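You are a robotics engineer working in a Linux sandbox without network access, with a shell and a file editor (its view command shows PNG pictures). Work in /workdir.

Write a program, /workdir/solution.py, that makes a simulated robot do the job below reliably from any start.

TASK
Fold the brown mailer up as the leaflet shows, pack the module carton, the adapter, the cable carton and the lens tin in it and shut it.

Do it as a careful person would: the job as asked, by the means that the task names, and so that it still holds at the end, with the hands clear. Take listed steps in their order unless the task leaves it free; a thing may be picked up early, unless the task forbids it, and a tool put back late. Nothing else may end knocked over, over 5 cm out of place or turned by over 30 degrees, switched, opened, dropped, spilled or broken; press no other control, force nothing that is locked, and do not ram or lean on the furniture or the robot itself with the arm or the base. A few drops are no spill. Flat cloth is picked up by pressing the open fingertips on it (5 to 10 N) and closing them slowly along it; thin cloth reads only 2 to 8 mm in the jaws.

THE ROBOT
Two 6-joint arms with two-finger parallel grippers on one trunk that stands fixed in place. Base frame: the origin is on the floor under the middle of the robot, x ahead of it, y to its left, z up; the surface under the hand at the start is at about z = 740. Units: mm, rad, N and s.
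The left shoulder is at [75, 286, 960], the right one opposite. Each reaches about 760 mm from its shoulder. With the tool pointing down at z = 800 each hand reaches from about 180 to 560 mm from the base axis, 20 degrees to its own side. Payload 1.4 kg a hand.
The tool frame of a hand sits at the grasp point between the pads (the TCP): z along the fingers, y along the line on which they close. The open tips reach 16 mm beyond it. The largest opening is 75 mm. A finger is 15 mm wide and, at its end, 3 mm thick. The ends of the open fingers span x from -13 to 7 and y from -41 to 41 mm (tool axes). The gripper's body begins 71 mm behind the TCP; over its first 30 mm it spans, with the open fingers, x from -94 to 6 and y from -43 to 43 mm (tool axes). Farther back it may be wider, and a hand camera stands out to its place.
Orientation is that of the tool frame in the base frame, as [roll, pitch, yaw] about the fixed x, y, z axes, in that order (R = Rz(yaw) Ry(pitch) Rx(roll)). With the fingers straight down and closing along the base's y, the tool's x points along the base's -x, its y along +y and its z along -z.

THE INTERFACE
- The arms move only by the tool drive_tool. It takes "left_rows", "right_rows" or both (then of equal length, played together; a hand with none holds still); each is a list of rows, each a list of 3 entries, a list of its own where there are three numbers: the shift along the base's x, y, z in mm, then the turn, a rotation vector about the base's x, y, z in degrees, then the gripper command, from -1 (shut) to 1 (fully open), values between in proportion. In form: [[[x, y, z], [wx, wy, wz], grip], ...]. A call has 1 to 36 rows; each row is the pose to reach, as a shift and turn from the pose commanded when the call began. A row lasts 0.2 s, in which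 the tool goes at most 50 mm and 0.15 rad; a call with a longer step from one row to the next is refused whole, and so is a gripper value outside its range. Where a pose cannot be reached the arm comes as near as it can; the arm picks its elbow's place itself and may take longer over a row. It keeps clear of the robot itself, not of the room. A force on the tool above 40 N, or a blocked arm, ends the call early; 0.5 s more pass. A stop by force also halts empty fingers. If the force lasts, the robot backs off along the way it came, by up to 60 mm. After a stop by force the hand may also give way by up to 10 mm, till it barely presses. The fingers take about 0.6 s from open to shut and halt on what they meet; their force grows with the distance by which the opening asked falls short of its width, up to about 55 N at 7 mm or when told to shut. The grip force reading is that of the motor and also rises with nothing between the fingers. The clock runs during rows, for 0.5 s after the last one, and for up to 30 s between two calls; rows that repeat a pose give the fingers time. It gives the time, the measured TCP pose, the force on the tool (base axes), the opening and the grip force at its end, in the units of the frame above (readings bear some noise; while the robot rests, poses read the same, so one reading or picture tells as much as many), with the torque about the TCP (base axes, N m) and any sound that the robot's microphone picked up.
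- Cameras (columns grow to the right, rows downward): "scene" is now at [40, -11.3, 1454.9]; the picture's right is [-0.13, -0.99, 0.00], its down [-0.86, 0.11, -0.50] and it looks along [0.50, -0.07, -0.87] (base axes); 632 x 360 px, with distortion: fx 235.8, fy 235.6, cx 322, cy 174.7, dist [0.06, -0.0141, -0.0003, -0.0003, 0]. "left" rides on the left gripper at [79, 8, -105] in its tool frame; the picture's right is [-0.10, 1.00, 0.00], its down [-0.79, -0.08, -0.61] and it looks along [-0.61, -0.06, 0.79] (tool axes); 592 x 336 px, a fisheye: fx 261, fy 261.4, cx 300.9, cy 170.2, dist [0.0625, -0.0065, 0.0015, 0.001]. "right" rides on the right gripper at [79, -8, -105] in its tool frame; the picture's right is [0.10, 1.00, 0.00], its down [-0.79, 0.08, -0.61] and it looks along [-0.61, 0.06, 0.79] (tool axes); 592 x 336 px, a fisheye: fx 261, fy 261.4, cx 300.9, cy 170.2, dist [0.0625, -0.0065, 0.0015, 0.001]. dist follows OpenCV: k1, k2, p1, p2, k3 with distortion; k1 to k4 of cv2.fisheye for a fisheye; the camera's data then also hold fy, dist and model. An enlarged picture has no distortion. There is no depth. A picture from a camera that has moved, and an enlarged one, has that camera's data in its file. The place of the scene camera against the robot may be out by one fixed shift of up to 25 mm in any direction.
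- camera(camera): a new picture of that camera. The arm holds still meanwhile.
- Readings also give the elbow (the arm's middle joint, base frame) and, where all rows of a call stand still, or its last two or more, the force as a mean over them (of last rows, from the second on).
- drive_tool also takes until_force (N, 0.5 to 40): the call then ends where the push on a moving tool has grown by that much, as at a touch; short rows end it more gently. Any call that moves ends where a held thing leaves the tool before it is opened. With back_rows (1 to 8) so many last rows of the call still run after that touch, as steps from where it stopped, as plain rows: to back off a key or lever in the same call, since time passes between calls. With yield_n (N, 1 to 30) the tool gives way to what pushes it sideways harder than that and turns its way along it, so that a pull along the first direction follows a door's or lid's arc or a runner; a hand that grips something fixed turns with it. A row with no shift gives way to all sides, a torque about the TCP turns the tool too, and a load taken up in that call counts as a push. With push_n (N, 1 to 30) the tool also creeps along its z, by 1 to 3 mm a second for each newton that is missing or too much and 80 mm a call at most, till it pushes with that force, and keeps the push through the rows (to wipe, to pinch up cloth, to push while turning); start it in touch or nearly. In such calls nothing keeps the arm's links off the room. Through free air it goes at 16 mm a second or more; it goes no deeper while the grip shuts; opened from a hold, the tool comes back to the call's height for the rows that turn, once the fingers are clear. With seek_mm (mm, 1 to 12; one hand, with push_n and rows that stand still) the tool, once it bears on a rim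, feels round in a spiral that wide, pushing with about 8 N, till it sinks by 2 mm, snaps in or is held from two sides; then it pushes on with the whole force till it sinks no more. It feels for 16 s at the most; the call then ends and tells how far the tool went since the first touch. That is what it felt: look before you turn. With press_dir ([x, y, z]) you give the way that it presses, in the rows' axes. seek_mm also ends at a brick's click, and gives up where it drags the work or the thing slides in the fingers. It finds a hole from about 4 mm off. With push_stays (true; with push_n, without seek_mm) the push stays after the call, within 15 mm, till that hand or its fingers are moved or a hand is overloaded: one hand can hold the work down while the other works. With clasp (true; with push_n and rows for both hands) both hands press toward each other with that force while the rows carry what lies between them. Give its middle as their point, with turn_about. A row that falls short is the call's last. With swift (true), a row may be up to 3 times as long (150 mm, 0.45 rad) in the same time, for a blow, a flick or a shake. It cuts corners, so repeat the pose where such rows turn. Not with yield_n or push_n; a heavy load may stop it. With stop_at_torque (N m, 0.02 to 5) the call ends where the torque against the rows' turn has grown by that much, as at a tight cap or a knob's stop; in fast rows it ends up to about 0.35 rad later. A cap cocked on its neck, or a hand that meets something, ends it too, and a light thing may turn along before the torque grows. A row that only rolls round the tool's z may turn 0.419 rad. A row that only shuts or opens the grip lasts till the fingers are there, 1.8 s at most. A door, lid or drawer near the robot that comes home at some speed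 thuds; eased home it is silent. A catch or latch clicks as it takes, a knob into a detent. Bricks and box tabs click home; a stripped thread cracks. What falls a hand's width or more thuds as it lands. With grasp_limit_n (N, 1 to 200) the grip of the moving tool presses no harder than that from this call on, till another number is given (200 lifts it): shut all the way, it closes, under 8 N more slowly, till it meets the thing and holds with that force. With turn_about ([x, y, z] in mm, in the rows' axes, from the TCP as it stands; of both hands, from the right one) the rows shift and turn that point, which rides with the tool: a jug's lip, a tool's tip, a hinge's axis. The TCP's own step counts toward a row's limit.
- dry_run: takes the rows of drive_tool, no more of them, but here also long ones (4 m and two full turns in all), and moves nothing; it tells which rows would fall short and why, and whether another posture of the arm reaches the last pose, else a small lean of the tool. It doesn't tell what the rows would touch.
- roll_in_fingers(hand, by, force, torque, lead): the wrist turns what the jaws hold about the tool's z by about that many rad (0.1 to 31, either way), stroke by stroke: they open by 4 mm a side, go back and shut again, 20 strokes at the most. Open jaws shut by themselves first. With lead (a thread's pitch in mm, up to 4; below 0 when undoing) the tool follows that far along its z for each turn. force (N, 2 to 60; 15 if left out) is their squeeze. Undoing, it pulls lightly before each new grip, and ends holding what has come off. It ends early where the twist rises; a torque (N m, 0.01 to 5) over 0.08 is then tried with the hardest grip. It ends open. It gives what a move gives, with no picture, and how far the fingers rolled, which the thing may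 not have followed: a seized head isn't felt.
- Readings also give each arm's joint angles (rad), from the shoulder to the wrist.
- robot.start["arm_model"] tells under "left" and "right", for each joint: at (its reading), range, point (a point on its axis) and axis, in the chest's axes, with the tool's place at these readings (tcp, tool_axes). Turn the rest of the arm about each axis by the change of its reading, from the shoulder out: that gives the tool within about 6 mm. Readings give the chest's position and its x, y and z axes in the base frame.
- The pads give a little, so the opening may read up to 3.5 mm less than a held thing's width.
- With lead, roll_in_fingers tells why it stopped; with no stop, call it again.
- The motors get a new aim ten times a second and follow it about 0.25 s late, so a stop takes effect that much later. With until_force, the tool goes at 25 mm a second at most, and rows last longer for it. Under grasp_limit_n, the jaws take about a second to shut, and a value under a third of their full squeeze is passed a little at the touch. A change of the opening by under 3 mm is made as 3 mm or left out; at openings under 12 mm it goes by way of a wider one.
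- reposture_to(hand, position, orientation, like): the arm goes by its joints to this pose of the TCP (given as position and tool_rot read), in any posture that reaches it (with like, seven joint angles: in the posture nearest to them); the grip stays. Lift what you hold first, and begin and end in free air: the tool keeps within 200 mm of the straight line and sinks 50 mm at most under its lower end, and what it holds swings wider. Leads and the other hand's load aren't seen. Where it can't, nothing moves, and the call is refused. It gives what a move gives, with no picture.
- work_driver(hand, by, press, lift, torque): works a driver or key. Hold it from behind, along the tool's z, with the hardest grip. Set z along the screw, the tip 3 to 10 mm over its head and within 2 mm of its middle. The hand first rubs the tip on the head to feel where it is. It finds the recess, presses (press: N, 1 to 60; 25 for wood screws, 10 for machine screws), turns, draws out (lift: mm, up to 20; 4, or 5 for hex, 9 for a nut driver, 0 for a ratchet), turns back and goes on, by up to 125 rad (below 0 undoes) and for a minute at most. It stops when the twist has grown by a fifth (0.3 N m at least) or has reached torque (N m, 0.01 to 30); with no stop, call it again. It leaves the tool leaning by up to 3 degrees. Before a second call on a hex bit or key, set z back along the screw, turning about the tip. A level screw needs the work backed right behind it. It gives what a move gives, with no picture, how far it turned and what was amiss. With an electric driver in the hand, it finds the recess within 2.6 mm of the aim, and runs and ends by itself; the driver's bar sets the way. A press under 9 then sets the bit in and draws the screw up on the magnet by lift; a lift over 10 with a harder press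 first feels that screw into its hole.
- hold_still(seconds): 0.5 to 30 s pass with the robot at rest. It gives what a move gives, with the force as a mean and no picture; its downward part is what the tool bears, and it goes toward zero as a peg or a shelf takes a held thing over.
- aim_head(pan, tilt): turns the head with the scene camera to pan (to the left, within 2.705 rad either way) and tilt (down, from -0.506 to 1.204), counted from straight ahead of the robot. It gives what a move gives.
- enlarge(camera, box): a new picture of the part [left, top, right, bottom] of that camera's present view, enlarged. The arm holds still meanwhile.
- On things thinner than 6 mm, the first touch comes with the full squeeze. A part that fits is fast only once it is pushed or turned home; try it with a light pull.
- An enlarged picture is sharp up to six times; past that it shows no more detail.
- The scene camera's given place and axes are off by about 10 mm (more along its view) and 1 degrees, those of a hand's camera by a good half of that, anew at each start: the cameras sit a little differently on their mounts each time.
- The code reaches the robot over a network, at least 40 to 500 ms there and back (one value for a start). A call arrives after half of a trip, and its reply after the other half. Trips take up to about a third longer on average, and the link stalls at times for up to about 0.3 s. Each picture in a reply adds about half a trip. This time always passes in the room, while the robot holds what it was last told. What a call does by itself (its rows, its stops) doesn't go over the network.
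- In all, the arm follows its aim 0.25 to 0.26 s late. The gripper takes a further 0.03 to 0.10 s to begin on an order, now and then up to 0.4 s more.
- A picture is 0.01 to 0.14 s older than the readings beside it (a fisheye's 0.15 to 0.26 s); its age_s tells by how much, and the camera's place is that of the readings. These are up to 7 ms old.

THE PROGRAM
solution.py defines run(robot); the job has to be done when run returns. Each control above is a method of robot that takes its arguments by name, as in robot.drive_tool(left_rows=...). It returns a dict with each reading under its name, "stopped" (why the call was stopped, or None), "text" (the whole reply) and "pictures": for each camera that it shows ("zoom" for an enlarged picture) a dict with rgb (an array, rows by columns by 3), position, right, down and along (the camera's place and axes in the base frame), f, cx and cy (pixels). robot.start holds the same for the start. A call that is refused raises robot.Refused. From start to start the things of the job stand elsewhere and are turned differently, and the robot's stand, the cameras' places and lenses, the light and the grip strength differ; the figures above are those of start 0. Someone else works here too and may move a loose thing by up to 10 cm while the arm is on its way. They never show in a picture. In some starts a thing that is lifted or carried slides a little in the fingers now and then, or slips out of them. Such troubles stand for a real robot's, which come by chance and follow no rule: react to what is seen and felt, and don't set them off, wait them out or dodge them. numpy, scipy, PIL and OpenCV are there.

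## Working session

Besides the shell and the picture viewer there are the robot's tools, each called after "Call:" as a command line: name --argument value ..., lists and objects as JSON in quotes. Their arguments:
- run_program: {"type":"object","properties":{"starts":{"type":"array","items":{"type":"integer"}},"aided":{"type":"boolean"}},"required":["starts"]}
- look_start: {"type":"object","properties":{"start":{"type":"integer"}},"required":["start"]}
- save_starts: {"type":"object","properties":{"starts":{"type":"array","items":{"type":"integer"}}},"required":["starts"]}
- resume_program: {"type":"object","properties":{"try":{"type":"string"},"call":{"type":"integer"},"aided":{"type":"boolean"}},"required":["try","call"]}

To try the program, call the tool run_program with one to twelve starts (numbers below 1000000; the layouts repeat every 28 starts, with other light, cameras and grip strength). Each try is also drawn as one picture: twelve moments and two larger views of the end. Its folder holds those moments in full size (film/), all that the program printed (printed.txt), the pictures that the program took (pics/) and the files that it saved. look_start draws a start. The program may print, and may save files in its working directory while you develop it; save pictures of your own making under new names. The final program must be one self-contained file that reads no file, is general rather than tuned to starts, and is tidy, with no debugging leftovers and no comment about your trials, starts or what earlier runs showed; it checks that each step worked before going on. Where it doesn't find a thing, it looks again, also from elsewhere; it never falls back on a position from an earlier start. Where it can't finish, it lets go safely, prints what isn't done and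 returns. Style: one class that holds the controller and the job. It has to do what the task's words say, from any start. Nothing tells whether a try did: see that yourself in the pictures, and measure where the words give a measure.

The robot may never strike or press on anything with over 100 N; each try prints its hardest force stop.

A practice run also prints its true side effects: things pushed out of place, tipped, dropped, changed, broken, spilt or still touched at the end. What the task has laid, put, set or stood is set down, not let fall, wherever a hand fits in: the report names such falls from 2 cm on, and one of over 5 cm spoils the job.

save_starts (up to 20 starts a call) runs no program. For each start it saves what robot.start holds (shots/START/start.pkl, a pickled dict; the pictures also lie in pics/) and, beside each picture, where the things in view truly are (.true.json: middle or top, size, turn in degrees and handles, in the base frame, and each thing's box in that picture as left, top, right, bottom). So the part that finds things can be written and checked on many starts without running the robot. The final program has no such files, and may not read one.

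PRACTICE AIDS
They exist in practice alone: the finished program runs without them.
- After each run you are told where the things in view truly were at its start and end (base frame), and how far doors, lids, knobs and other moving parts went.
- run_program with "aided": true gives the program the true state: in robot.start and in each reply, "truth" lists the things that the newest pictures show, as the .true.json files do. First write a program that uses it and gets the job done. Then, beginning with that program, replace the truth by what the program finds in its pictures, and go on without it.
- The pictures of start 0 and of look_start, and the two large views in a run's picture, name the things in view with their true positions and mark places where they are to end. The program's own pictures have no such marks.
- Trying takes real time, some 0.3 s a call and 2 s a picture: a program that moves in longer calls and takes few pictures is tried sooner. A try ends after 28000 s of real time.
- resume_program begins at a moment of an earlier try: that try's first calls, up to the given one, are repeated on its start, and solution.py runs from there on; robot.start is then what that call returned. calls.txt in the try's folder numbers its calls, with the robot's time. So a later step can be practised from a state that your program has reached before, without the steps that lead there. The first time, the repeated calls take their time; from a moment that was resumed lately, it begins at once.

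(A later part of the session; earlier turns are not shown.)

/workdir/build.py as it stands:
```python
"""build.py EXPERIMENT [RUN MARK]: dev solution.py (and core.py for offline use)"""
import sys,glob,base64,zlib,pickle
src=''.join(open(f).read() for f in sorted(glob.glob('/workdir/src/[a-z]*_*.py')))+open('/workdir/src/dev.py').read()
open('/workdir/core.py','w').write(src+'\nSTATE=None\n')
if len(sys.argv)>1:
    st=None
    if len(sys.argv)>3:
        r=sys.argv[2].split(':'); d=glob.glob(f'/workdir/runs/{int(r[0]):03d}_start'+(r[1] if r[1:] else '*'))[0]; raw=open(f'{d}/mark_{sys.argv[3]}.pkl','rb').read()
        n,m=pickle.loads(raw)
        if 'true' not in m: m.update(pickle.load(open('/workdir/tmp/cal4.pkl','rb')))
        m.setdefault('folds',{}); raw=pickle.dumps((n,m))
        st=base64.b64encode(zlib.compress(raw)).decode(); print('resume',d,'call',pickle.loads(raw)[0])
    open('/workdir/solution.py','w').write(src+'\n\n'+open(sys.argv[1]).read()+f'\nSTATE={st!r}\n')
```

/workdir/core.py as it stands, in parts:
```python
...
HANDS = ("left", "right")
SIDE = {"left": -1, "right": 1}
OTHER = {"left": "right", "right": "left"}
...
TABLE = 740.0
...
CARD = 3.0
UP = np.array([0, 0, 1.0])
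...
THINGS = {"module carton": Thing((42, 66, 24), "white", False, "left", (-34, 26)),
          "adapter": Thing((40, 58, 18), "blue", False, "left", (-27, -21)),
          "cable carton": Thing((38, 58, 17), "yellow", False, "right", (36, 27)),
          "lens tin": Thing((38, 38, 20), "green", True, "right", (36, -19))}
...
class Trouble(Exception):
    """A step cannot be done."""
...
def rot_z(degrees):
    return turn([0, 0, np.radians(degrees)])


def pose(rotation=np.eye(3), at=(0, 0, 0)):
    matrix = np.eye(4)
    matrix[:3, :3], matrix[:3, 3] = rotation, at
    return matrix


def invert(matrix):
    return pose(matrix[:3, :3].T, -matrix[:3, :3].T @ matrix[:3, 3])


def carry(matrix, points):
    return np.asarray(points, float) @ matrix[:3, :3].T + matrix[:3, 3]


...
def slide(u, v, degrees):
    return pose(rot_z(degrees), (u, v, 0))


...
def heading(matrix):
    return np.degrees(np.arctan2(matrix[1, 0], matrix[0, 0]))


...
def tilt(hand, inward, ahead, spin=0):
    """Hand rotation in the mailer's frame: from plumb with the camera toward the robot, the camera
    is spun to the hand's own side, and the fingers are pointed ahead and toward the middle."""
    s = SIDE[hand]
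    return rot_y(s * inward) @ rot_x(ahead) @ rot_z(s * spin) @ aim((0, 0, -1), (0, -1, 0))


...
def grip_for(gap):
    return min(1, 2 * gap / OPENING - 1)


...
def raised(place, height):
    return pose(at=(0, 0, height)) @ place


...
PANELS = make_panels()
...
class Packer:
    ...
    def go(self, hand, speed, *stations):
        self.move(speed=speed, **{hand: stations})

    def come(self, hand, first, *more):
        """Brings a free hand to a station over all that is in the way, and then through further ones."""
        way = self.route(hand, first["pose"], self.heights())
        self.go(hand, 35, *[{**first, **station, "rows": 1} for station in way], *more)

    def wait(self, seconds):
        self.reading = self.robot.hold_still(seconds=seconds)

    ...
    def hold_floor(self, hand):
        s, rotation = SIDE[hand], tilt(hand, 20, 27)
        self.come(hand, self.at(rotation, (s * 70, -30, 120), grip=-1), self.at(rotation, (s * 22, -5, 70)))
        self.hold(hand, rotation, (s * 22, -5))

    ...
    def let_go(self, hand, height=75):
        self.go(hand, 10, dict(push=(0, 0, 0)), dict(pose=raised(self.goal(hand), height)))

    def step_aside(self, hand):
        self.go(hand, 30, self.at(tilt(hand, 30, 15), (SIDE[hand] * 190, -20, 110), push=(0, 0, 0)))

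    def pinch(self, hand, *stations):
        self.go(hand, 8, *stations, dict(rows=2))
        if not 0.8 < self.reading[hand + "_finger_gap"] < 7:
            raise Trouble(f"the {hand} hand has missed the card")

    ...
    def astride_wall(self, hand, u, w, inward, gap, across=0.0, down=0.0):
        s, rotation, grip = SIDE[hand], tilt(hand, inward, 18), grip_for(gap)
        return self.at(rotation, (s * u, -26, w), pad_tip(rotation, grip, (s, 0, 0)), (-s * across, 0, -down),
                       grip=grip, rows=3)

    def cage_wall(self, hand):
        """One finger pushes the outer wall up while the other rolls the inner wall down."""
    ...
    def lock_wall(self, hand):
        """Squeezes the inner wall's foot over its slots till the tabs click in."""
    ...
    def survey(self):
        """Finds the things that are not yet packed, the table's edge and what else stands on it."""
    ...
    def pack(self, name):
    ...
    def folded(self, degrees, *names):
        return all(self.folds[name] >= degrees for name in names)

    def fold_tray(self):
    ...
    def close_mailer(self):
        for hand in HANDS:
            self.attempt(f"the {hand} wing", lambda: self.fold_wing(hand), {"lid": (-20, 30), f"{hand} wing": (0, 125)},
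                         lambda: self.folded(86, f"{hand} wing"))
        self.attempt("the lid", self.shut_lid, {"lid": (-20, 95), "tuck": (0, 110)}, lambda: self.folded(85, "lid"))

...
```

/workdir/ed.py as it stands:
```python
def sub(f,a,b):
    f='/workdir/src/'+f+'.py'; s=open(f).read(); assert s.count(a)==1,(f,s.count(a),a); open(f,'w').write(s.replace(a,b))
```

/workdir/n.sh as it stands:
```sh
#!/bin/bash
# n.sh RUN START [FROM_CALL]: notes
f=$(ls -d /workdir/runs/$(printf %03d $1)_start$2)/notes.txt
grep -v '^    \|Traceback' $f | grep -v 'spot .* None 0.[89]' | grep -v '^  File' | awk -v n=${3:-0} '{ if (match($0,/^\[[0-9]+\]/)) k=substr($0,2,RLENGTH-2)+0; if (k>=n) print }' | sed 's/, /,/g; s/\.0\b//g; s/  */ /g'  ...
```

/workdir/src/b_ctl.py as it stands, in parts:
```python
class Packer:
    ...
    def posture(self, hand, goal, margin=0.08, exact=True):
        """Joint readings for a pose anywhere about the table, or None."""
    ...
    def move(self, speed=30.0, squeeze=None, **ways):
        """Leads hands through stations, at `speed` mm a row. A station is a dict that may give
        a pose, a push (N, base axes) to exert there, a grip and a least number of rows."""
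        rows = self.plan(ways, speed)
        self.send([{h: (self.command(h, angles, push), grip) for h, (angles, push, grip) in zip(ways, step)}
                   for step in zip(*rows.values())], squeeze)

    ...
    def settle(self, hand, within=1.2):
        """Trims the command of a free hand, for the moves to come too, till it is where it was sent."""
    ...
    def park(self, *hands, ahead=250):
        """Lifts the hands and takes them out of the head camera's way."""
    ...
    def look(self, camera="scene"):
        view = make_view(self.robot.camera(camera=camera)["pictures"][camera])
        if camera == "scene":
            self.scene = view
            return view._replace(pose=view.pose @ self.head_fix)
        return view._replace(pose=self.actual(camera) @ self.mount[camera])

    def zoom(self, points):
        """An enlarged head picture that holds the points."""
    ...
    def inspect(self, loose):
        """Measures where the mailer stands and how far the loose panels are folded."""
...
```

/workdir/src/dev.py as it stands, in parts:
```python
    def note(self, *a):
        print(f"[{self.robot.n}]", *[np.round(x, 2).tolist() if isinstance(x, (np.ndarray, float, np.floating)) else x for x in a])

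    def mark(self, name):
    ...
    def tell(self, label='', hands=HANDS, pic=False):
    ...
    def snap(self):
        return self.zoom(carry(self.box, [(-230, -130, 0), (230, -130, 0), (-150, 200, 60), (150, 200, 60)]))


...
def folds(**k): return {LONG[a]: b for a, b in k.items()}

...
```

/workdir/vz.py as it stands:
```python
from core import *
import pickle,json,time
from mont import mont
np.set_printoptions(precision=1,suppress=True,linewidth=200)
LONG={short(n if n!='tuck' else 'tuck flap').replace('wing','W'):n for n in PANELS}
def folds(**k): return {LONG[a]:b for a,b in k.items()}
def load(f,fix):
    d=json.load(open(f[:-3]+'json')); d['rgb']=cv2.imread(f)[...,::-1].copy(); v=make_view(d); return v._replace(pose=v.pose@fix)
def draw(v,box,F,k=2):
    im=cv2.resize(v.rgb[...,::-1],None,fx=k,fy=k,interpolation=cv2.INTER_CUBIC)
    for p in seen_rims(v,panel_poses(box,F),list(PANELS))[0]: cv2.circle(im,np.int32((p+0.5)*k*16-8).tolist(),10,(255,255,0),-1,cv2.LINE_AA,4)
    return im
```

```bash
cd /workdir; for r in 041 042 043 044 045; do echo == $r; grep -h 'cage\|SOUND\|rolled\|STOP' runs/${r}_start4/printed.txt | tail -14 | cut -c1-150; done; ./n.sh 57 4 215 | grep -i 'cage\|sound\|seat\|stop'
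```

```text
== 041
[139] cage 101 26 38.2: rI=29 rT=97 | r at[80,-24,34] err[-1,2,4] F[2,1,4]
[140] cage 101 14 37.5: rI=47 | r at[81,-23,17] err[-1,3,2] F[1,0,4]
[141] cage 101 5 33.2: rI=58 | r at[83,-25,4] err[0,1,-1] F[2,-1,2]
[142] STOP stopped in row 4 (right hand): the held thing left the tool; the commanded pose is now the
[143] cage 101 4 25.2: rI=82 rT=84 | r at[88,-25,4] err[1,1,1] F[-1,-1,3]
[144] STOP stopped in row 4 (right hand): the held thing left the tool; the commanded pose is now the
[145] cage 101 4 18.1: rI=99 rT=73 | r at[93,-24,4] err[1,2,1] F[-2,2,0]
[146] cage 101 4 13.4: rI=107 rT=70 | r at[95,-24,4] err[1,2,1] F[-2,3,0]
[147] cage 101 4 9.7: rI=109 | r at[96,-25,3] err[0,1,0] F[-2,3,0]
[148] SOUND heard: click, click
[148] rolled: B=88 F=88 lfe=-9 rI=99 rO=90 rT=80 rbe=90 rfe=90
MARK rolledr call 148 clock 309.7
== 042
[162] cage 102 47 49.1: F=84 lI=6 lO=87 lT=59 lfe=89 box[418,-15,741] -89 t0 | l at[-80,-24,65] err[3,2,3] F[-2,-1,-1]
[166] cage 101 5 34.3: B=78 lI=100 lO=90 lT=53 lbe=92 box[419,-15,741] -89 t0 | l at[-80,-20,15] err[3,6,11] F[-2,-3,7]
[167] STOP stopped in row 4 (left hand): the held thing left the tool; the commanded pose is now the 
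[168] STOP stopped in row 3 (left hand): the held thing left the tool; the commanded pose is now the 
[170] STOP stopped in row 4 (left hand): the held thing left the tool; the commanded pose is now the 
[173] STOP stopped in row 4 (left hand): the held thing left the tool; the commanded pose is now the 
[175] rolled: B=82 F=84 lI=70 lO=51 lT=44 lbe=88 lfe=84 rbe=87 rfe=86
MARK rolledl call 175 clock 362.6
[205] cage 102 47 49.1: rI=6 rO=80 rT=73 | r at[89,-28,60] err[5,-2,-3] F[2,0,-1]
[209] cage 101 5 35.4: B=85 rI=72 rO=89 rT=89 rbe=89 rfe=89 | r at[88,-29,4] err[5,-3,0] F[1,0,4]
[212] STOP stopped in row 4 (right hand): the held thing left the tool; the commanded pose is now the
[214] STOP stopped in row 2 (right hand): the held thing left the tool; the commanded pose is now the
[216] rolled: B=85 F=84 lI=72 lO=50 lbe=88 lfe=83 rI=109 rO=90 rT=70 rfe=90
MARK rolledr call 216 clock 447.3
== 043
[165] cage 101 14 35.8: F=86 lI=51 lO=90 lT=96 lfe=93 box[419,-15,741] -89 t0 | l at[-79,-22,18] err[3,4,3] F[-2,-2,4]
[166] cage 101 5 35.7: lI=58 lT=98 | l at[-80,-24,4] err[3,2,0] F[-1,0,3]
[171] cage 102.5 14 13.2: lI=106 lT=74 lbe=90 lfe=90 | l at[-93,-25,7] err[3,1,-6] F[-1,-1,-4]
[172] SOUND heard: click, click
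[172] cage 102.5 2 13.3: lI=100 lT=80 | l at[-94,-25,6] err[2,1,5] F[-1,0,7]
[173] rolled: B=88 F=88 lI=98 lO=90 lT=81 lbe=90 lfe=90 rbe=87 rfe=86
MARK rolledl call 173 clock 361.3
[203] cage 102 47 49.0:  | r at[83,-28,64] err[0,-2,1] F[0,2,0]
[206] cage 101 14 39.1:  | r at[84,-31,9] err[2,-5,-6] F[2,-1,1]
[207] cage 101 5 35.8:  | r at[86,-29,4] err[3,-3,-1] F[2,-2,5]
[211] cage 102.5 14 14.4:  | r at[99,-30,11] err[3,-4,-2] F[1,-2,1]
[212] cage 102.5 2 14.3:  | r at[98,-28,4] err[2,-2,3] F[1,0,8]
[213] rolled: B=88 F=88 lI=95 lO=90 lT=84 lbe=90 lfe=90 rbe=86 rfe=86
MARK rolledr call 213 clock 446.1
== 044
[202] cage 102 47 49.0:  | r at[81,-30,61] err[-2,-4,-1] F[0,0,-2]
[211] cage 102.5 2 12.7:  | r at[97,-27,4] err[1,-1,3] F[-1,2,9]
[212] rolled: B=88 F=88 lI=95 lO=90 lT=84 lbe=90 lfe=90 rbe=86 rfe=86
MARK rolledr call 212 clock 447.1
== 045
[202] cage 102 47 49.1: rI=5 rO=80 rT=75 rbe=88 rfe=88 | r at[89,-29,59] err[5,-3,-4] F[2,-1,-2]
[215] SOUND heard: click, click
[215] cage 102.5 2 13.0: rI=100 rO=90 rT=80 rbe=90 rfe=90 box[418,-15,741] -90 t0 | r at[96,-29,6] err[0,-3,5] F[3,-1,9]
[216] rolled: B=89 F=89 lI=96 lO=90 lT=84 rI=99 rO=90 rT=80 rfe=90
MARK rolledr call 216 clock 453.4
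[226] cage 47 49.3: lI=4 lO=83 lT=70 | l at[-85,-26,62] err[-1,1,-1] F[-2,-2,-2]
[237] STOP stopped in row 4 (right hand): the force on the tool passed its limit at 40 N (the reading
[237] SOUND heard: click,click
the left side wall: a move was cut short: stopped in row 4 (right hand): the force on the tool passed its limit at 40 N (the readings are from after the stop); the comman
[254] cage 47 48.3: F=88 lI=99 lO=90 lT=80 box[419,-3,741] -91 t0 | l at[-82,-25,64] err[2,1,2] F[-1,-1,-2]
[263] cage 2 12.7: lI=96 lT=84 box[419,-6,741] -91 t0 | l at[-94,-28,3] err[2,-2,2] F[-2,-1,7]
[266] seat: lI=92 lT=87 box[419,-5,741] -91 t0 | l at[-91,2,60] err[2,12,0] F[-3,-2,10]
```

```bash
cd /workdir; python3 - <<'E'
from ed import sub
sub('c_fold','''        s, clicks = SIDE[hand], self.clicks
        for station in [(101, 4, -3, 13, 0, 1), (102.5, 4, -8, 13, 0, 1), (102.5, 2, -8, 13, 0, 4), (103.5, 2, -11, 13, 0, 5)]:
            if self.clicks == clicks:
                self.go(hand, 6, self.astride_wall(hand, *station), dict(rows=1))
                self.tell(f'cage {station} {self.reading[hand + "_finger_gap"]} {self.reading[hand + "_gripper_force"]}', [hand])
        self.go(hand, 12, dict(grip=grip_for(23), rows=3), self.astride_wall(hand, 106, 6, -2, 23),
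                self.astride_wall(hand, 106, 80, 0, 23))
''','''        s = SIDE[hand]
        self.go(hand, 6, self.astride_wall(hand, 102, 4, -6, 13, 0, 1), dict(rows=1))
        self.tell(f'cage {self.reading[hand + "_finger_gap"]} {self.reading[hand + "_gripper_force"]}', [hand])
        self.move(speed=6, squeeze=16, **{hand: [self.astride_wall(hand, 100.5, 2.5, -9, 8, 0, 4), dict(rows=4)]})
        self.tell(f'squeeze {self.reading[hand + "_finger_gap"]} {self.reading[hand + "_gripper_force"]}', [hand])
        self.move(speed=12, squeeze=200, **{hand: [dict(grip=grip_for(23), rows=3), self.astride_wall(hand, 106, 6, -2, 23),
                                                   self.astride_wall(hand, 106, 80, 0, 23)]})
''')
sub('c_fold','''        self.hold_floor(OTHER[hand])
        outer = self.folds[f"{hand} outer wall"]
''','''        self.hold_floor(OTHER[hand])
        outer = self.folds[f"{hand} outer wall"]
''')
sub('c_fold','''        if min(self.folds["front wall"], self.folds["back wall"]) < 87:
''','''        if not self.locked or min(self.folds["front wall"], self.folds["back wall"]) < 87:
''')
sub('c_fold','''        self.cage_wall(hand)
        self.lock_wall(hand)
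        self.step_aside(hand)
''','''        clicks = self.clicks
        self.cage_wall(hand)
        self.lock_wall(hand)
        if self.clicks > clicks:
            self.locked.add(hand)
        self.step_aside(hand)
''')
sub('b_ctl','''self.box, self.folds, self.clicks = None, dict.fromkeys(PANELS, 0), 0''','''self.box, self.folds, self.clicks, self.locked = None, dict.fromkeys(PANELS, 0), 0, set()''')
sub('f_job','''                         lambda: self.folded(82, outer) and self.folds[top] + self.folds[inner] > 168)''','''                         lambda: hand in self.locked and self.folded(80, outer))''')
sub('dev','clicks=0, owed={},','clicks=0, locked=set(), owed={},')
E
cat > x.py <<'E'
def experiment(p):
    p.lock_wall('left'); p.locked.add('left'); p.step_aside('left'); p.let_go('right'); p.park()
    p.fold_tray(); p.mark('tray')
    p.survey()
    for name in THINGS:
        p.pack(name); p.mark(name.replace(' ', '_')); p.look(); p.zoom(carry(p.box, [(-110,-70,0),(110,-70,0),(-110,70,60),(110,70,60)]))
    p.close_mailer()
E
python3 build.py x.py 61:21 caged_left; nproc; free -g
```

```text
resume /workdir/runs/061_start21 call 300
2
               total        used        free      shared  buff/cache   available
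Mem:               3           0           3           0           0           3
Swap:              0           0           0
```

Call:
resume_program --try "061_start21" --call 300 --aided true

```text
start 21: the program ran to its end; ended at 1052 s after 194 calls; force stops 0; side effects: none; picture: runs/062_start21/film.png
truly, at the start (base frame, mm): brown mailer middle [389.0, -119.0, 741.0], turned -108.0 degrees; module carton middle [498.0, 149.0, 752.0], turned -65.0 degrees; brown mailer inside top [393.0, -120.0, 743.0], turned -108.0 degrees; adapter middle [727.0, 163.0, 749.0], turned 147.0 degrees; cable carton middle [517.0, -385.0, 748.0], turned -88.0 degrees; lens tin middle [450.0, -445.0, 750.0], turned -79.0 degrees; power lead middle [405.0, 452.0, 742.0]; power lead middle [405.0, 357.0, 742.0]; brown mailer right outer wall middle [351.0, -240.0, 741.0], turned to -0.0 degrees (shut 90.0, open 0.0); power plug middle [519.0, 428.0, 746.0], turned -90.0 degrees; power plug middle [519.0, 477.0, 746.0], turned -90.0 degrees; brown mailer right wall top middle [341.0, -271.0, 741.0], turned to 0.0 degrees (shut 90.0, open 0.0); brown mailer right front ear middle [273.0, -208.0, 741.0], turned to -0.0 degrees (shut 90.0, open 0.0); power plug middle [519.0, 382.0, 746.0], turned -90.0 degrees; power plug middle [519.0, 525.0, 746.0], turned -90.0 degrees; brown mailer right inner wall middle [331.0, -301.0, 741.0], turned to 0.0 degrees (shut 90.0, open 0.0)
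truly, at the end (base frame, mm): brown mailer middle [428.0, -16.0, 741.0], turned -106.0 degrees; module carton middle [454.0, 20.0, 755.0], turned 163.0 degrees; brown mailer inside top [432.0, -17.0, 743.0], turned -106.0 degrees; adapter middle [411.0, 21.0, 752.0], turned 164.0 degrees; cable carton middle [441.0, -63.0, 751.0], turned -16.0 degrees; lens tin middle [396.0, -58.0, 753.0], turned -73.0 degrees; power lead middle [405.0, 452.0, 742.0]; power lead middle [405.0, 357.0, 742.0]; brown mailer right lid wing middle [452.0, -136.0, 855.0], turned to -1.3 degrees (shut 90.0, open 0.0); power plug middle [519.0, 428.0, 746.0], turned -90.0 degrees; power plug middle [519.0, 382.0, 746.0], turned -90.0 degrees; power plug middle [519.0, 477.0, 746.0], turned -90.0 degrees; power plug middle [519.0, 334.0, 746.0], turned -89.0 degrees; brown mailer right wall top middle [401.0, -107.0, 800.0], turned to 85.7 degrees (shut 90.0, open 0.0); power plug middle [519.0, 525.0, 746.0], turned -90.0 degrees; brown mailer right outer wall middle [400.0, -111.0, 771.0], turned to 89.5 degrees (shut 90.0, open 0.0)
truly, parts that move: brown mailer right outer wall turns from 90 (shut) to 0 (open) degrees: -0 at the start, -0 to 90.4 on the way, 89.5 at the end; brown mailer right wall top turns from 90 (shut) to 0 (open) degrees: 0 at the start, -0.5 to 124.9 on the way, 85.7 at the end; brown mailer right front ear turns from 90 (shut) to 0 (open) degrees: -0 at the start, -0 to 90 on the way, 89.5 at the end; brown mailer right inner wall turns from 90 (shut) to 0 (open) degrees: 0 at the start, -3.2 to 110.1 on the way, 93.6 at the end; brown mailer left inner wall turns from 90 (shut) to 0 (open) degrees: 0 at the start, -1.7 to 109.5 on the way, 85 at the end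; brown mailer left wall top turns from 90 (shut) to 0 (open) degrees: 0.4 at the start, 0.3 to 113.1 on the way, 94.3 at the end; brown mailer front wall turns from 90 (shut) to 0 (open) degrees: 76 at the start, 76 to 92.4 on the way, 89.4 at the end; brown mailer back wall turns from 90 (shut) to 0 (open) degrees: 75.8 at the start, 75.8 to 90.4 on the way, 89.4 at the end
494 close_mailer attempt <run_path>.Trouble: the left wing would not fold
real time 293 cpu 26
```

```bash
cd /workdir; ./n.sh 62 21; ls runs/062_start21/pics | tail -40 | tr '\n' ' '
```

```text
[301] cage 12.8 5.3: lI=110 lT=69 lbe=91 lfe=91 | l at[-93,-26,4] err[2,0,1] F[-4,-2,1]
[302] squeeze 12.6 17.5: lI=107 lT=74 | l at[-95,-26,3] err[2,0,2] F[-6,-3,6]
[303] SOUND heard: click,click
[305] seat: B=87 F=88 lI=96 lT=83 | l at[-93,-9,59] err[0,1,-1] F[-2,-2,10]
the front wall: the left hand does not rest on the mailer
[319] inspect 723 moved [422.02,-20.43] -105.81 F=86/88 B=92/88
MARK the_front_wall call 319 clock 701
MARK the_back_wall call 319 clock 701
MARK the_right_ears call 319 clock 701
MARK the_left_ears call 319 clock 701
MARK the_left_side_wall call 319 clock 701
[329] squared: B=90 F=89 L=4 lI=85 lO=90 lT=94 box[430,-16,741] -105 t0
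[332] edge: | r at[221,-35,-2] err[-3,-5,-1] F[8,-2,2]
[333] lifted 68 64.6 50.7: B=90 F=89 lI=85 lO=90 lT=94
[335] edge: | r at[221,-34,-2] err[-3,-3,-1] F[7,1,3]
[336] lifted 68 64.5 66.5: B=90 F=89 lI=85 lO=90 lT=94 rI=15 rO=6 rT=18 box[431,-16,741] -105 t0
[340] creased: B=90 F=89 lI=85 lO=90 lT=94 rI=2 rT=70
[345] carried: B=90 F=89 lI=85 lO=90 lT=94 rI=-0 rT=60 box[429,-16,741] -106 t0
[357] caged: rI=98 rO=90 rT=73 | r at[90,-28,3] err[-2,-2,0] F[-2,0,2]
MARK caged_right call 357 clock 796.4
[358] cage 12.6 7.7: rI=110 rT=68 | r at[95,-28,4] err[-1,-2,0] F[3,-1,1]
[359] squeeze 13 18.9: rI=106 rT=74 | r at[96,-28,3] err[-1,-2,1] F[8,-2,7]
[360] SOUND heard: click,click
[362] seat: rI=94 rT=86 | r at[93,-8,59] err[-1,2,0] F[-1,2,11]
[368] inspect 804 [420.14,-20.5] -106.38 rO=90/90 rT=88/86 rI=90/94 F=66/89 B=90/89
MARK the_right_side_wall call 368 clock 818.1
MARK tray call 368 clock 818.1
[377] spot module carton left 0.94 [575.33,306] 90.33
[384] holds 40.9 42 21.2
[385] holds 40.9 42 21.4
[386] holds 40.7 42 20.9
[387] holds 40.7 42 20.6
[393] holds 40.7 42 21.3
MARK module_carton call 396 clock 873.3
[400] spot adapter left 0.89 [613,214] -10
[407] holds 57.3 58 22.9
[408] holds 57.3 58 22.7
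[409] holds 57.3 58 22.4
[410] holds 57.3 58 22.5
[415] holds 57.3 58 22.3
MARK adapter call 418 clock 910.5
[422] spot cable carton right 0.92 [506.67,-389.33] 91
[429] holds 36.8 38 22.5
[430] holds 36.8 38 22.6
[431] holds 36.8 38 22.5
[432] holds 36.8 38 22.9
[438] holds 36.8 38 23
MARK cable_carton call 441 clock 949.6
[445] spot lens tin right 0.84 [437.67,-449.67] -8
[448] holds 36.5 38 22.7
[449] holds 36.5 38 22.7
[450] holds 36.5 38 22.2
[451] holds 36.5 38 22.7
[453] holds 36.5 38 22.4
MARK lens_tin call 456 clock 978.3
the left wing: the left hand cannot reach [551. 123. 854.]
[467] inspect 682 [418.88,-20.41] -106.38 L=0/1 lW=-4/-1
the left wing: the left hand cannot reach [550. 124. 854.]
[476] inspect 683 [419.12,-20.47] -106.38 L=0/1 lW=-2/-1
the left wing: the left hand cannot reach [550. 123. 854.]
[485] inspect 695 [418.89,-20.4] -106.38 L=0/1 lW=-4/-1
the left wing: the left hand cannot reach [550. 124. 854.]
[494] inspect 683 [418.33,-20.51] -106.63 L=0/1 lW=-2/-1
<run_path>.Trouble: the left wing would not fold

427_left.json 427_left.png 448_scene.json 448_scene.png 449_zoom.json 449_zoom.png 451_left.json 451_left.png 470_scene.json 470_scene.png 471_zoom.json 471_zoom.png 473_right.json 473_right.png 493_scene.json 493_scene.png 494_zoom.json 494_zoom.png 496_right.json 496_right.png 508_scene.json 508_scene.png 509_zoom.json 509_zoom.png 517_scene.json 517_scene.png 518_zoom.json 518_zoom.png 526_scene.json 526_scene.png 527_zoom.json 527_zoom.png 535_scene.json 535_scene.png 536_zoom.json 536_zoom.png 544_scene.json 544_scene.png 545_zoom.json 545_zoom.png 
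```

View /workdir/runs/062_start21/film.png

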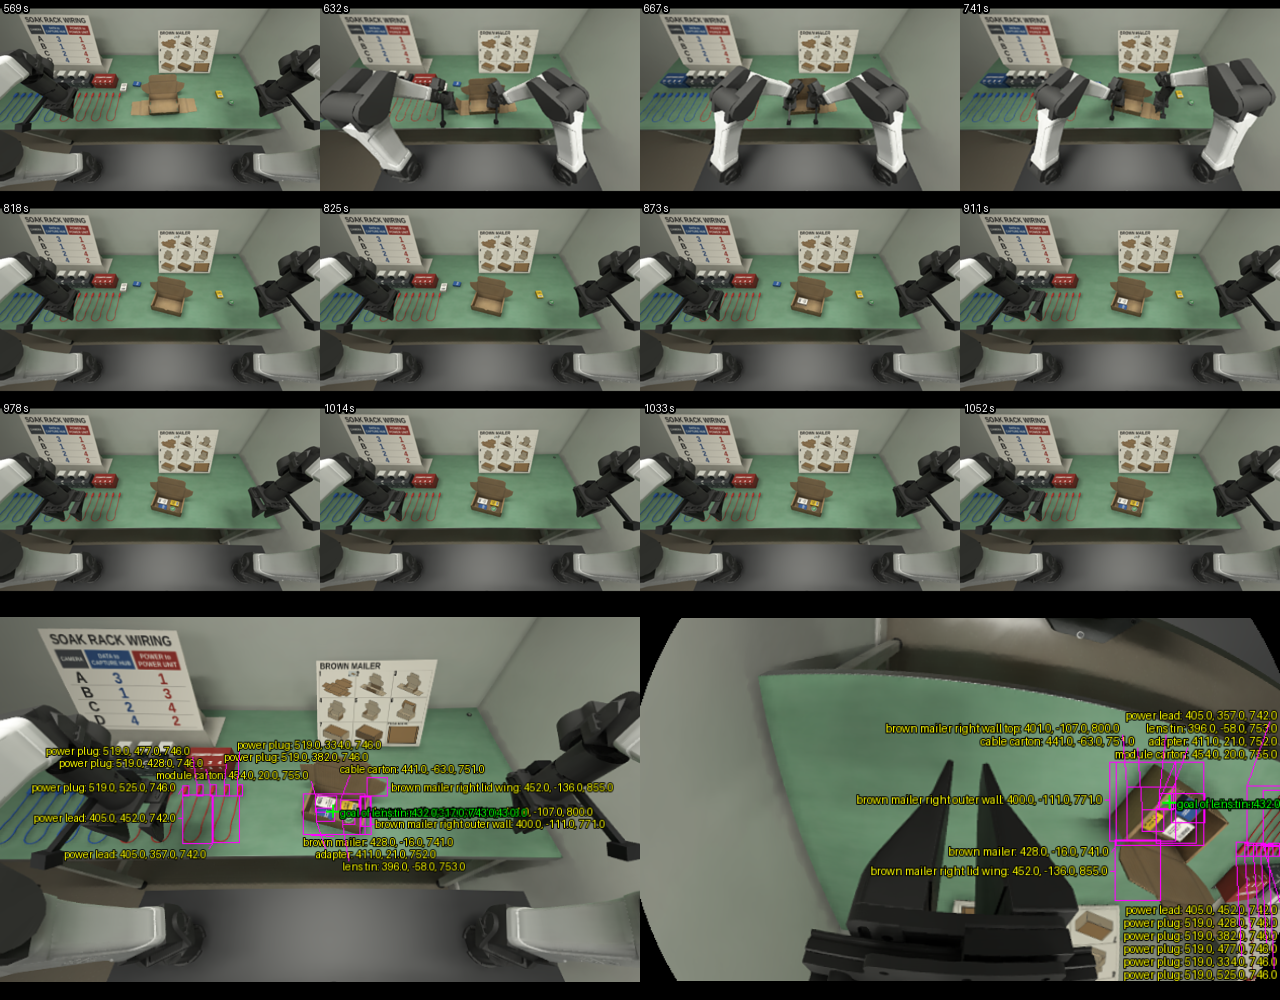

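View /workdir/runs/062_start21/pics/494_zoom.png

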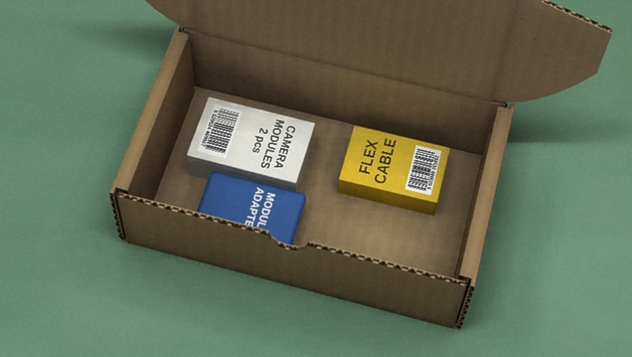

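```bash
cd /workdir; cat t.py; cat fake.py; cat off2.py
```

```text
from off2 import *
import g3
for x0,y0,yaw in [(350,0,-90),(365,20,-86),(365,-20,-94),(435,20,-86),(435,-20,-94),(435,-20,-86),(435,20,-94),(445,0,-90)]:
    p=make(21); p.box=pose(rot_z(yaw),(x0,y0,741.5)); p.clutter=p.clutter*0; p.park(); p.mark=p.wait=lambda *a:None; p.inspect=lambda l:None
    p.things={n:b._replace(place=p.box@slide(*THINGS[n].berth,90)) for n,b in p.things.items()}; keep=p.things; p.things={}
    p.pinch=lambda h,*s:p.go(h,8,*s); p.withdraw=lambda:1/0
    old=p.send; log=[]
    def send(steps,sq):
        old(steps,sq); cmd={h:(p.sent[h],p.grip[h],inverse(p.arms[h],p.sent[h],p.wanted[h],0)) for h in HANDS}
        f=[x.name+':'+str(x.lineno) for x in __import__('traceback').extract_stack() if 'core' in x.filename and x.name not in('go','move','attempt','<lambda>','fold_tray','close_mailer')][-1]
        if any(v[2] is None for v in cmd.values()): log.append(f'{f} NOIK'); return
        gap=g3.hands_gap(cmd); bg=min(g3.body_gap(h,*v) for h,v in cmd.items()); el=min(p.wanted[h][2] for h in HANDS)
        if gap<28 or bg<15 or el<0.35: log.append(f'{f} gap {gap:.0f} body {bg:.0f} elbow {el:.2f}')
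    p.send=send
    try: p.fold_tray(); p.things=keep; p.close_mailer(); r='ok'
    except Exception as e: r=repr(e)
    print(x0,y0,yaw,r,round(p.rows*0.2),log)
"""offline check of solution.py: a perfect robot that only follows its commands.
fake.py [v] [pic:i,j,k]  The experiment may call p.state(F=90,...) to tell the card's angles."""
import sys,runpy,pickle,base64,zlib,numpy as np,os
sys.path.insert(0,'/workdir'); import g3
os.chdir('/workdir/tmp')
g=runpy.run_path('/workdir/solution.py')
n,d=pickle.loads(zlib.decompress(base64.b64decode(g['STATE'])))
P=g['Packer']; p=P.__new__(P); p.__dict__.update(d); p.arms={h:g['Arm'](*a) for h,a in p.arms.items()}; p.true={h:g['Arm'](*a) for h,a in p.true.items()}
p.__dict__.setdefault('bias',{h:np.zeros(6) for h in g3.HANDS})
class R:
    n=0; truth=[]; known={}
    def hold_still(s,**k): return p.reading
p.robot=R(); frames=[]; A={}
def S(): return {h:(p.goal(h),p.grip[h],p.wanted[h]+p.arms[h].at-p.true[h].at) for h in g3.HANDS}
def send(steps):
    asked={h:[st[h] for st in steps] for h in steps[0]}
    for h,rows in asked.items():
        p.sent[h],p.grip[h]=rows[-1]
        q=np.zeros(7); q[g['JOINTS']]=p.wanted[h]; p.reading[h+'_joint angles']=q
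    frames.append((S(),dict(A),p.box.copy())); cmd={h:(p.sent[h],p.grip[h],g['inverse'](p.arms[h],p.sent[h],p.wanted[h],0)) for h in g3.HANDS}; gap=g3.hands_gap(cmd); bg=min(g3.body_gap(h,*v) for h,v in cmd.items())
    if 'v' in sys.argv or gap<20 or bg<15: print(len(frames)-1,*[f"{h[0]}{len(r)} {np.round(p.wanted[h],1)}" for h,r in asked.items()],g3.report(*frames[-1],lim=2),f'cmd {gap:.0f} body {bg:.0f}')
p.send=send; p.tell=p.mark=p.snap=p.look=p.inspect=lambda *a,**k:None
p.state=lambda **k:A.update(k)
G=g['experiment'].__globals__; G['refit']=lambda p:p.park(); G['ang']=lambda p,n:float(A.get(n,0.))
try: g['experiment'](p); print('ok',len(frames))
finally:
    for a in sys.argv:
        if a.startswith('pic:'): g3.show([frames[int(i)] for i in a[4:].split(',')])
"""offline: planning of staging / sliding / packing on stored views"""
from vz import *
import core,sys,g3
def make(s):
    n,d=pickle.load(open(f'runs/055_start{s}/mark_cal.pkl','rb'))
    p=Packer.__new__(Packer); p.__dict__.update(d); p.arms={h:Arm(*a) for h,a in p.arms.items()}; p.true={h:Arm(*a) for h,a in p.true.items()}; revive(p)
    class R: n=0; truth=[]; known={}; fresh={}
    p.robot=R(); out=pickle.load(open(f'runs/055_start{s}/views.pkl','rb')); views=[View(*out[2][1]),View(*out[1][1])]; paints=[paint_map(v.rgb) for v in views]
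    for name,t in THINGS.items(): p.things[name]=max((find_thing(v,P,t,(200,-620),(600,1240)) for v,P in zip(views,paints)),key=lambda f:f[0])[1]
    p.draw_map(views,paints); p.rows=0; p.trace=[]
    def send(steps,squeeze):
        p.rows+=len(steps)+3
        for h in steps[0]:
            p.sent[h],p.grip[h]=steps[-1][h]; q=np.zeros(7); q[JOINTS]=p.wanted[h]; p.reading[h+'_joint angles']=q
            p.trace+=[st[h][0][:3,3] for st in steps]
    p.send=send; p.survey=p.park; p.find_blank=lambda:None; p.spot=lambda n,b,h=None:b; p.holds=lambda *a:True; p.tell=lambda *a,**k:None; p.settle=lambda *a:None
    rng=np.random.default_rng(s); p.was=p.box
    def inspect(loose):
        a,b=blank_state(p.was),blank_state(p.box); d=b[0]-a[0]; t=np.radians(wrap(np.degrees(b[1]-a[1]))); m=np.hypot(abs(d),140*t)
        n=rng.normal(size=3)*(0.1*m+1.5); p.box=p.was=blank_at(b[0]+n[0]+1j*n[1],b[1]+n[2]/140); p.path.append(p.box)
    p.inspect=inspect; p.path=[]
    return p
def picture(p,first,goal):
    im=np.dstack([p.bare*120,p.bare*160,p.bare*120]).astype(np.uint8); im[p.clutter>0]=(0,0,200); im[p.clutter>20]=(0,0,100)
    def poly(P,c): cv2.polylines(im,[cells(P)[:,::-1].copy()],True,c,1)
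    poly(flat(first[0],OUTLINE),(0,120,200)); poly(flat(p.box,OUTLINE),(0,220,255)); poly(flat(p.box,both_sides(HALF_ELBOW_ROOM)),(200,200,200))
    for b in p.path[:-1]: poly(flat(b,OUTLINE),(60,90,60))
    for b in first[1].values(): poly(body_corners(b)[0],(255,0,0))
    for b in goal.values(): poly(body_corners(b)[0],(255,255,255))
    return im[::-1,::-1]
if __name__=='__main__':
    ims=[]
    for s in map(int,sys.argv[1:]):
        p=make(s); first=(p.box,dict(p.things)); t0=time.time(); print('start',s,'edge',p.edge); staged={}
        try:
            p.place_blank(); staged=dict(p.things); print('  cpu',round(time.time()-t0),'sim',p.rows*0.2); p.folds=dict(TRAY)
            for name in THINGS: p.trace=[]; p.pack(name); print('  packed',name,'top',round(max(t[2] for t in p.trace[:-25])-740))
        except Trouble as e: print('TROUBLE',e)
        print('  cpu',round(time.time()-t0),'sim',p.rows*0.2); ims.append(picture(p,first,staged or p.things))
    mont(ims,3,'tmp/a.png',0.9,sys.argv[1:])
```

```bash
cd /workdir; python3 - <<'E'
from ed import sub
sub('e_slide','''        raise Trouble("the flat mailer cannot be brought to its place")
''','''        raise Trouble("the flat mailer cannot be brought to its place")

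    def strayed(self):
        change = invert(self.home) @ self.box
        return np.linalg.norm(change[:2, 3] * (0.6, 1)) > 16 or abs(heading(change)) > 5.5

    def realign(self):
        """Takes the mailer by its standing front wall and slides it back to its place."""
        for hand in sorted(HANDS, key=lambda h: SIDE[h] * self.box[1, 3]):
            tip = pose(tilt(hand, 5, 5, 90), (SIDE[hand] * 35, -58, 38))
            start, end = self.box @ tip, self.home @ tip
            if all(self.posture(hand, place, 0.05, False) is not None for place in (raised(start, 50), start, end)):
                self.come(hand, dict(pose=raised(start, 50), grip=grip_for(32)))
                self.go(hand, 10, dict(pose=start))
                self.pinch(hand, dict(grip=-1, rows=4))
                self.go(hand, 8, dict(pose=end, push=-UP))
                self.settle(hand, 4)
                self.box = self.home
                self.go(hand, 15, dict(grip=grip_for(20), push=(0, 0, 0), rows=3), dict(pose=raised(end, 55)))
                return
        raise Trouble("the mailer is out of reach")
''')
sub('e_slide','''        goal = pose(rot_z(-90), (ahead, 0, TABLE + CARD / 2))
''','''        self.home = goal = pose(rot_z(-90), (ahead, 0, TABLE + CARD / 2))
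''')
sub('b_ctl','''self.box, self.folds, self.clicks, self.locked = None, dict''','''self.box, self.home, self.folds, self.clicks, self.locked = None, None, dict''')
sub('dev','''    p.folds = {**dict''','''    if p.edge is not None: p.__dict__.setdefault('home', pose(rot_z(-90), (max(395, p.edge + 144) if p.edge < 275 else p.edge + 88, 0, 741.5)))
    p.folds = {**dict''')
E
cat > x.py <<'E'
def experiment(p):
    p.folds['front wall']=p.folds['back wall']=89
    p.note(p.home[:3,3], p.strayed()); p.realign(); p.park(); p.inspect({}); p.mark('aligned')
    for n,b in p.things.items(): p.things[n]=b._replace(place=p.box@slide(*THINGS[n].berth,90))
    p.close_mailer(); p.wait(20); p.snap(); p.tell('end',[])
E
python3 build.py x.py 62:21 lens_tin
```

```text
resume /workdir/runs/062_start21 call 456
```

Call:
resume_program --try "062_start21" --call 456 --aided true

```text
start 21: the program ran to its end; ended at 1219 s after 107 calls; force stops 0; side effects: none; picture: runs/063_start21/film.png
truly, at the start (base frame, mm): brown mailer middle [389.0, -119.0, 741.0], turned -108.0 degrees; module carton middle [498.0, 149.0, 752.0], turned -65.0 degrees; brown mailer inside top [393.0, -120.0, 743.0], turned -108.0 degrees; adapter middle [727.0, 163.0, 749.0], turned 147.0 degrees; cable carton middle [517.0, -385.0, 748.0], turned -88.0 degrees; lens tin middle [450.0, -445.0, 750.0], turned -79.0 degrees; power lead middle [405.0, 452.0, 742.0]; power lead middle [405.0, 357.0, 742.0]; brown mailer right outer wall middle [351.0, -240.0, 741.0], turned to -0.0 degrees (shut 90.0, open 0.0); power plug middle [519.0, 428.0, 746.0], turned -90.0 degrees; power plug middle [519.0, 477.0, 746.0], turned -90.0 degrees; brown mailer right wall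 top middle [341.0, -271.0, 741.0], turned to 0.0 degrees (shut 90.0, open 0.0); brown mailer right front ear middle [273.0, -208.0, 741.0], turned to -0.0 degrees (shut 90.0, open 0.0); power plug middle [519.0, 382.0, 746.0], turned -90.0 degrees; power plug middle [519.0, 525.0, 746.0], turned -90.0 degrees; brown mailer right inner wall middle [331.0, -301.0, 741.0], turned to 0.0 degrees (shut 90.0, open 0.0)
truly, at the end (base frame, mm): brown mailer middle [423.0, 3.0, 741.0], turned -89.0 degrees; module carton middle [439.0, 47.0, 755.0], turned -177.0 degrees; brown mailer inside top [427.0, 3.0, 743.0], turned -89.0 degrees; adapter middle [397.0, 31.0, 752.0], turned -179.0 degrees; cable carton middle [454.0, -35.0, 751.0], turned 5.0 degrees; lens tin middle [402.0, -36.0, 753.0], turned -57.0 degrees; power lead middle [405.0, 357.0, 742.0]; power lead middle [405.0, 452.0, 742.0]; power plug middle [519.0, 382.0, 746.0], turned -90.0 degrees; power plug middle [519.0, 428.0, 746.0], turned -90.0 degrees; power plug middle [519.0, 334.0, 746.0], turned -89.0 degrees; power plug middle [519.0, 477.0, 746.0], turned -90.0 degrees; power plug middle [519.0, 525.0, 746.0], turned -90.0 degrees; brown mailer left lid wing middle [419.0, 90.0, 816.0], turned to 90.8 degrees (shut 90.0, open 0.0); brown mailer left wall top middle [421.0, 98.0, 799.0], turned to 94.1 degrees (shut 90.0, open 0.0); brown mailer right wall top middle [425.0, -92.0, 800.0], turned to 86.1 degrees (shut 90.0, open 0.0)
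truly, parts that move: brown mailer right outer wall turns from 90 (shut) to 0 (open) degrees: -0 at the start, -0 to 90.4 on the way, 89.5 at the end; brown mailer right wall top turns from 90 (shut) to 0 (open) degrees: 0 at the start, -0.5 to 124.9 on the way, 86.1 at the end; brown mailer right front ear turns from 90 (shut) to 0 (open) degrees: -0 at the start, -0 to 90 on the way, 89.5 at the end; brown mailer right inner wall turns from 90 (shut) to 0 (open) degrees: 0 at the start, -3.2 to 110.1 on the way, 93.4 at the end; brown mailer left front ear turns from 90 (shut) to 0 (open) degrees: 89.5 at the start, 89.5 to 90.9 on the way, 89.5 at the end; brown mailer left outer wall turns from 90 (shut) to 0 (open) degrees: 89.9 at the start, 89.5 to 90.5 on the way, 89.5 at the end; brown mailer left inner wall turns from 90 (shut) to 0 (open) degrees: 99.8 at the start, 85 to 109.5 on the way, 85.3 at the end; brown mailer left wall top turns from 90 (shut) to 0 (open) degrees: 72.2 at the start, 68.6 to 94.4 on the way, 94.1 at the end
real time 203 cpu 20
```

```bash
cd /workdir; ./n.sh 63 21
```

```text
[456] [414,0,741.5] True
[465] inspect 681 moved [412.33,0.01] -90.03 
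MARK aligned call 465 clock 994.3
[484] inspect 786 [413.13,-0.26] -89.63 L=2/1 lW=96/96
MARK the_left_wing call 484 clock 1032.3
[503] inspect 668 moved [412.29,0.76] -89.37 L=6/4 rW=58/56
[522] inspect 749 moved [412.61,0.84] -89.25 L=0/0 rW=101/100
MARK the_right_wing call 522 clock 1111.4
[540] inspect 680 [413.68,0.39] -88.85 L=8/4 K=42/46
[546] near: K=93 L=37 lW=91 rW=100 box[422,5,741] -89 t0 | r at[9,-14,126] err[-1,2,0] F[-2,1,4]
[550] both 64: F=90 K=104 L=62 lI=85 lO=90 lT=94 lW=91 rT=86 rW=100
[553] entered 67: | r at[10,-28,77] err[0,-2,3] F[3,-3,9]
[556] pressed 89: F=90 K=51 L=86 lI=85 lO=90 lT=94 lW=91 rT=86 rW=100 box[423,4,741] -89 t0
[561] inspect 926 [411.36,-1.16] -88.98 L=94/52 K=112/52
MARK the_lid call 561 clock 1193.5
[563] end: lT=94 lW=91 rT=86 rW=99 box[423,3,741] -89 t0
```

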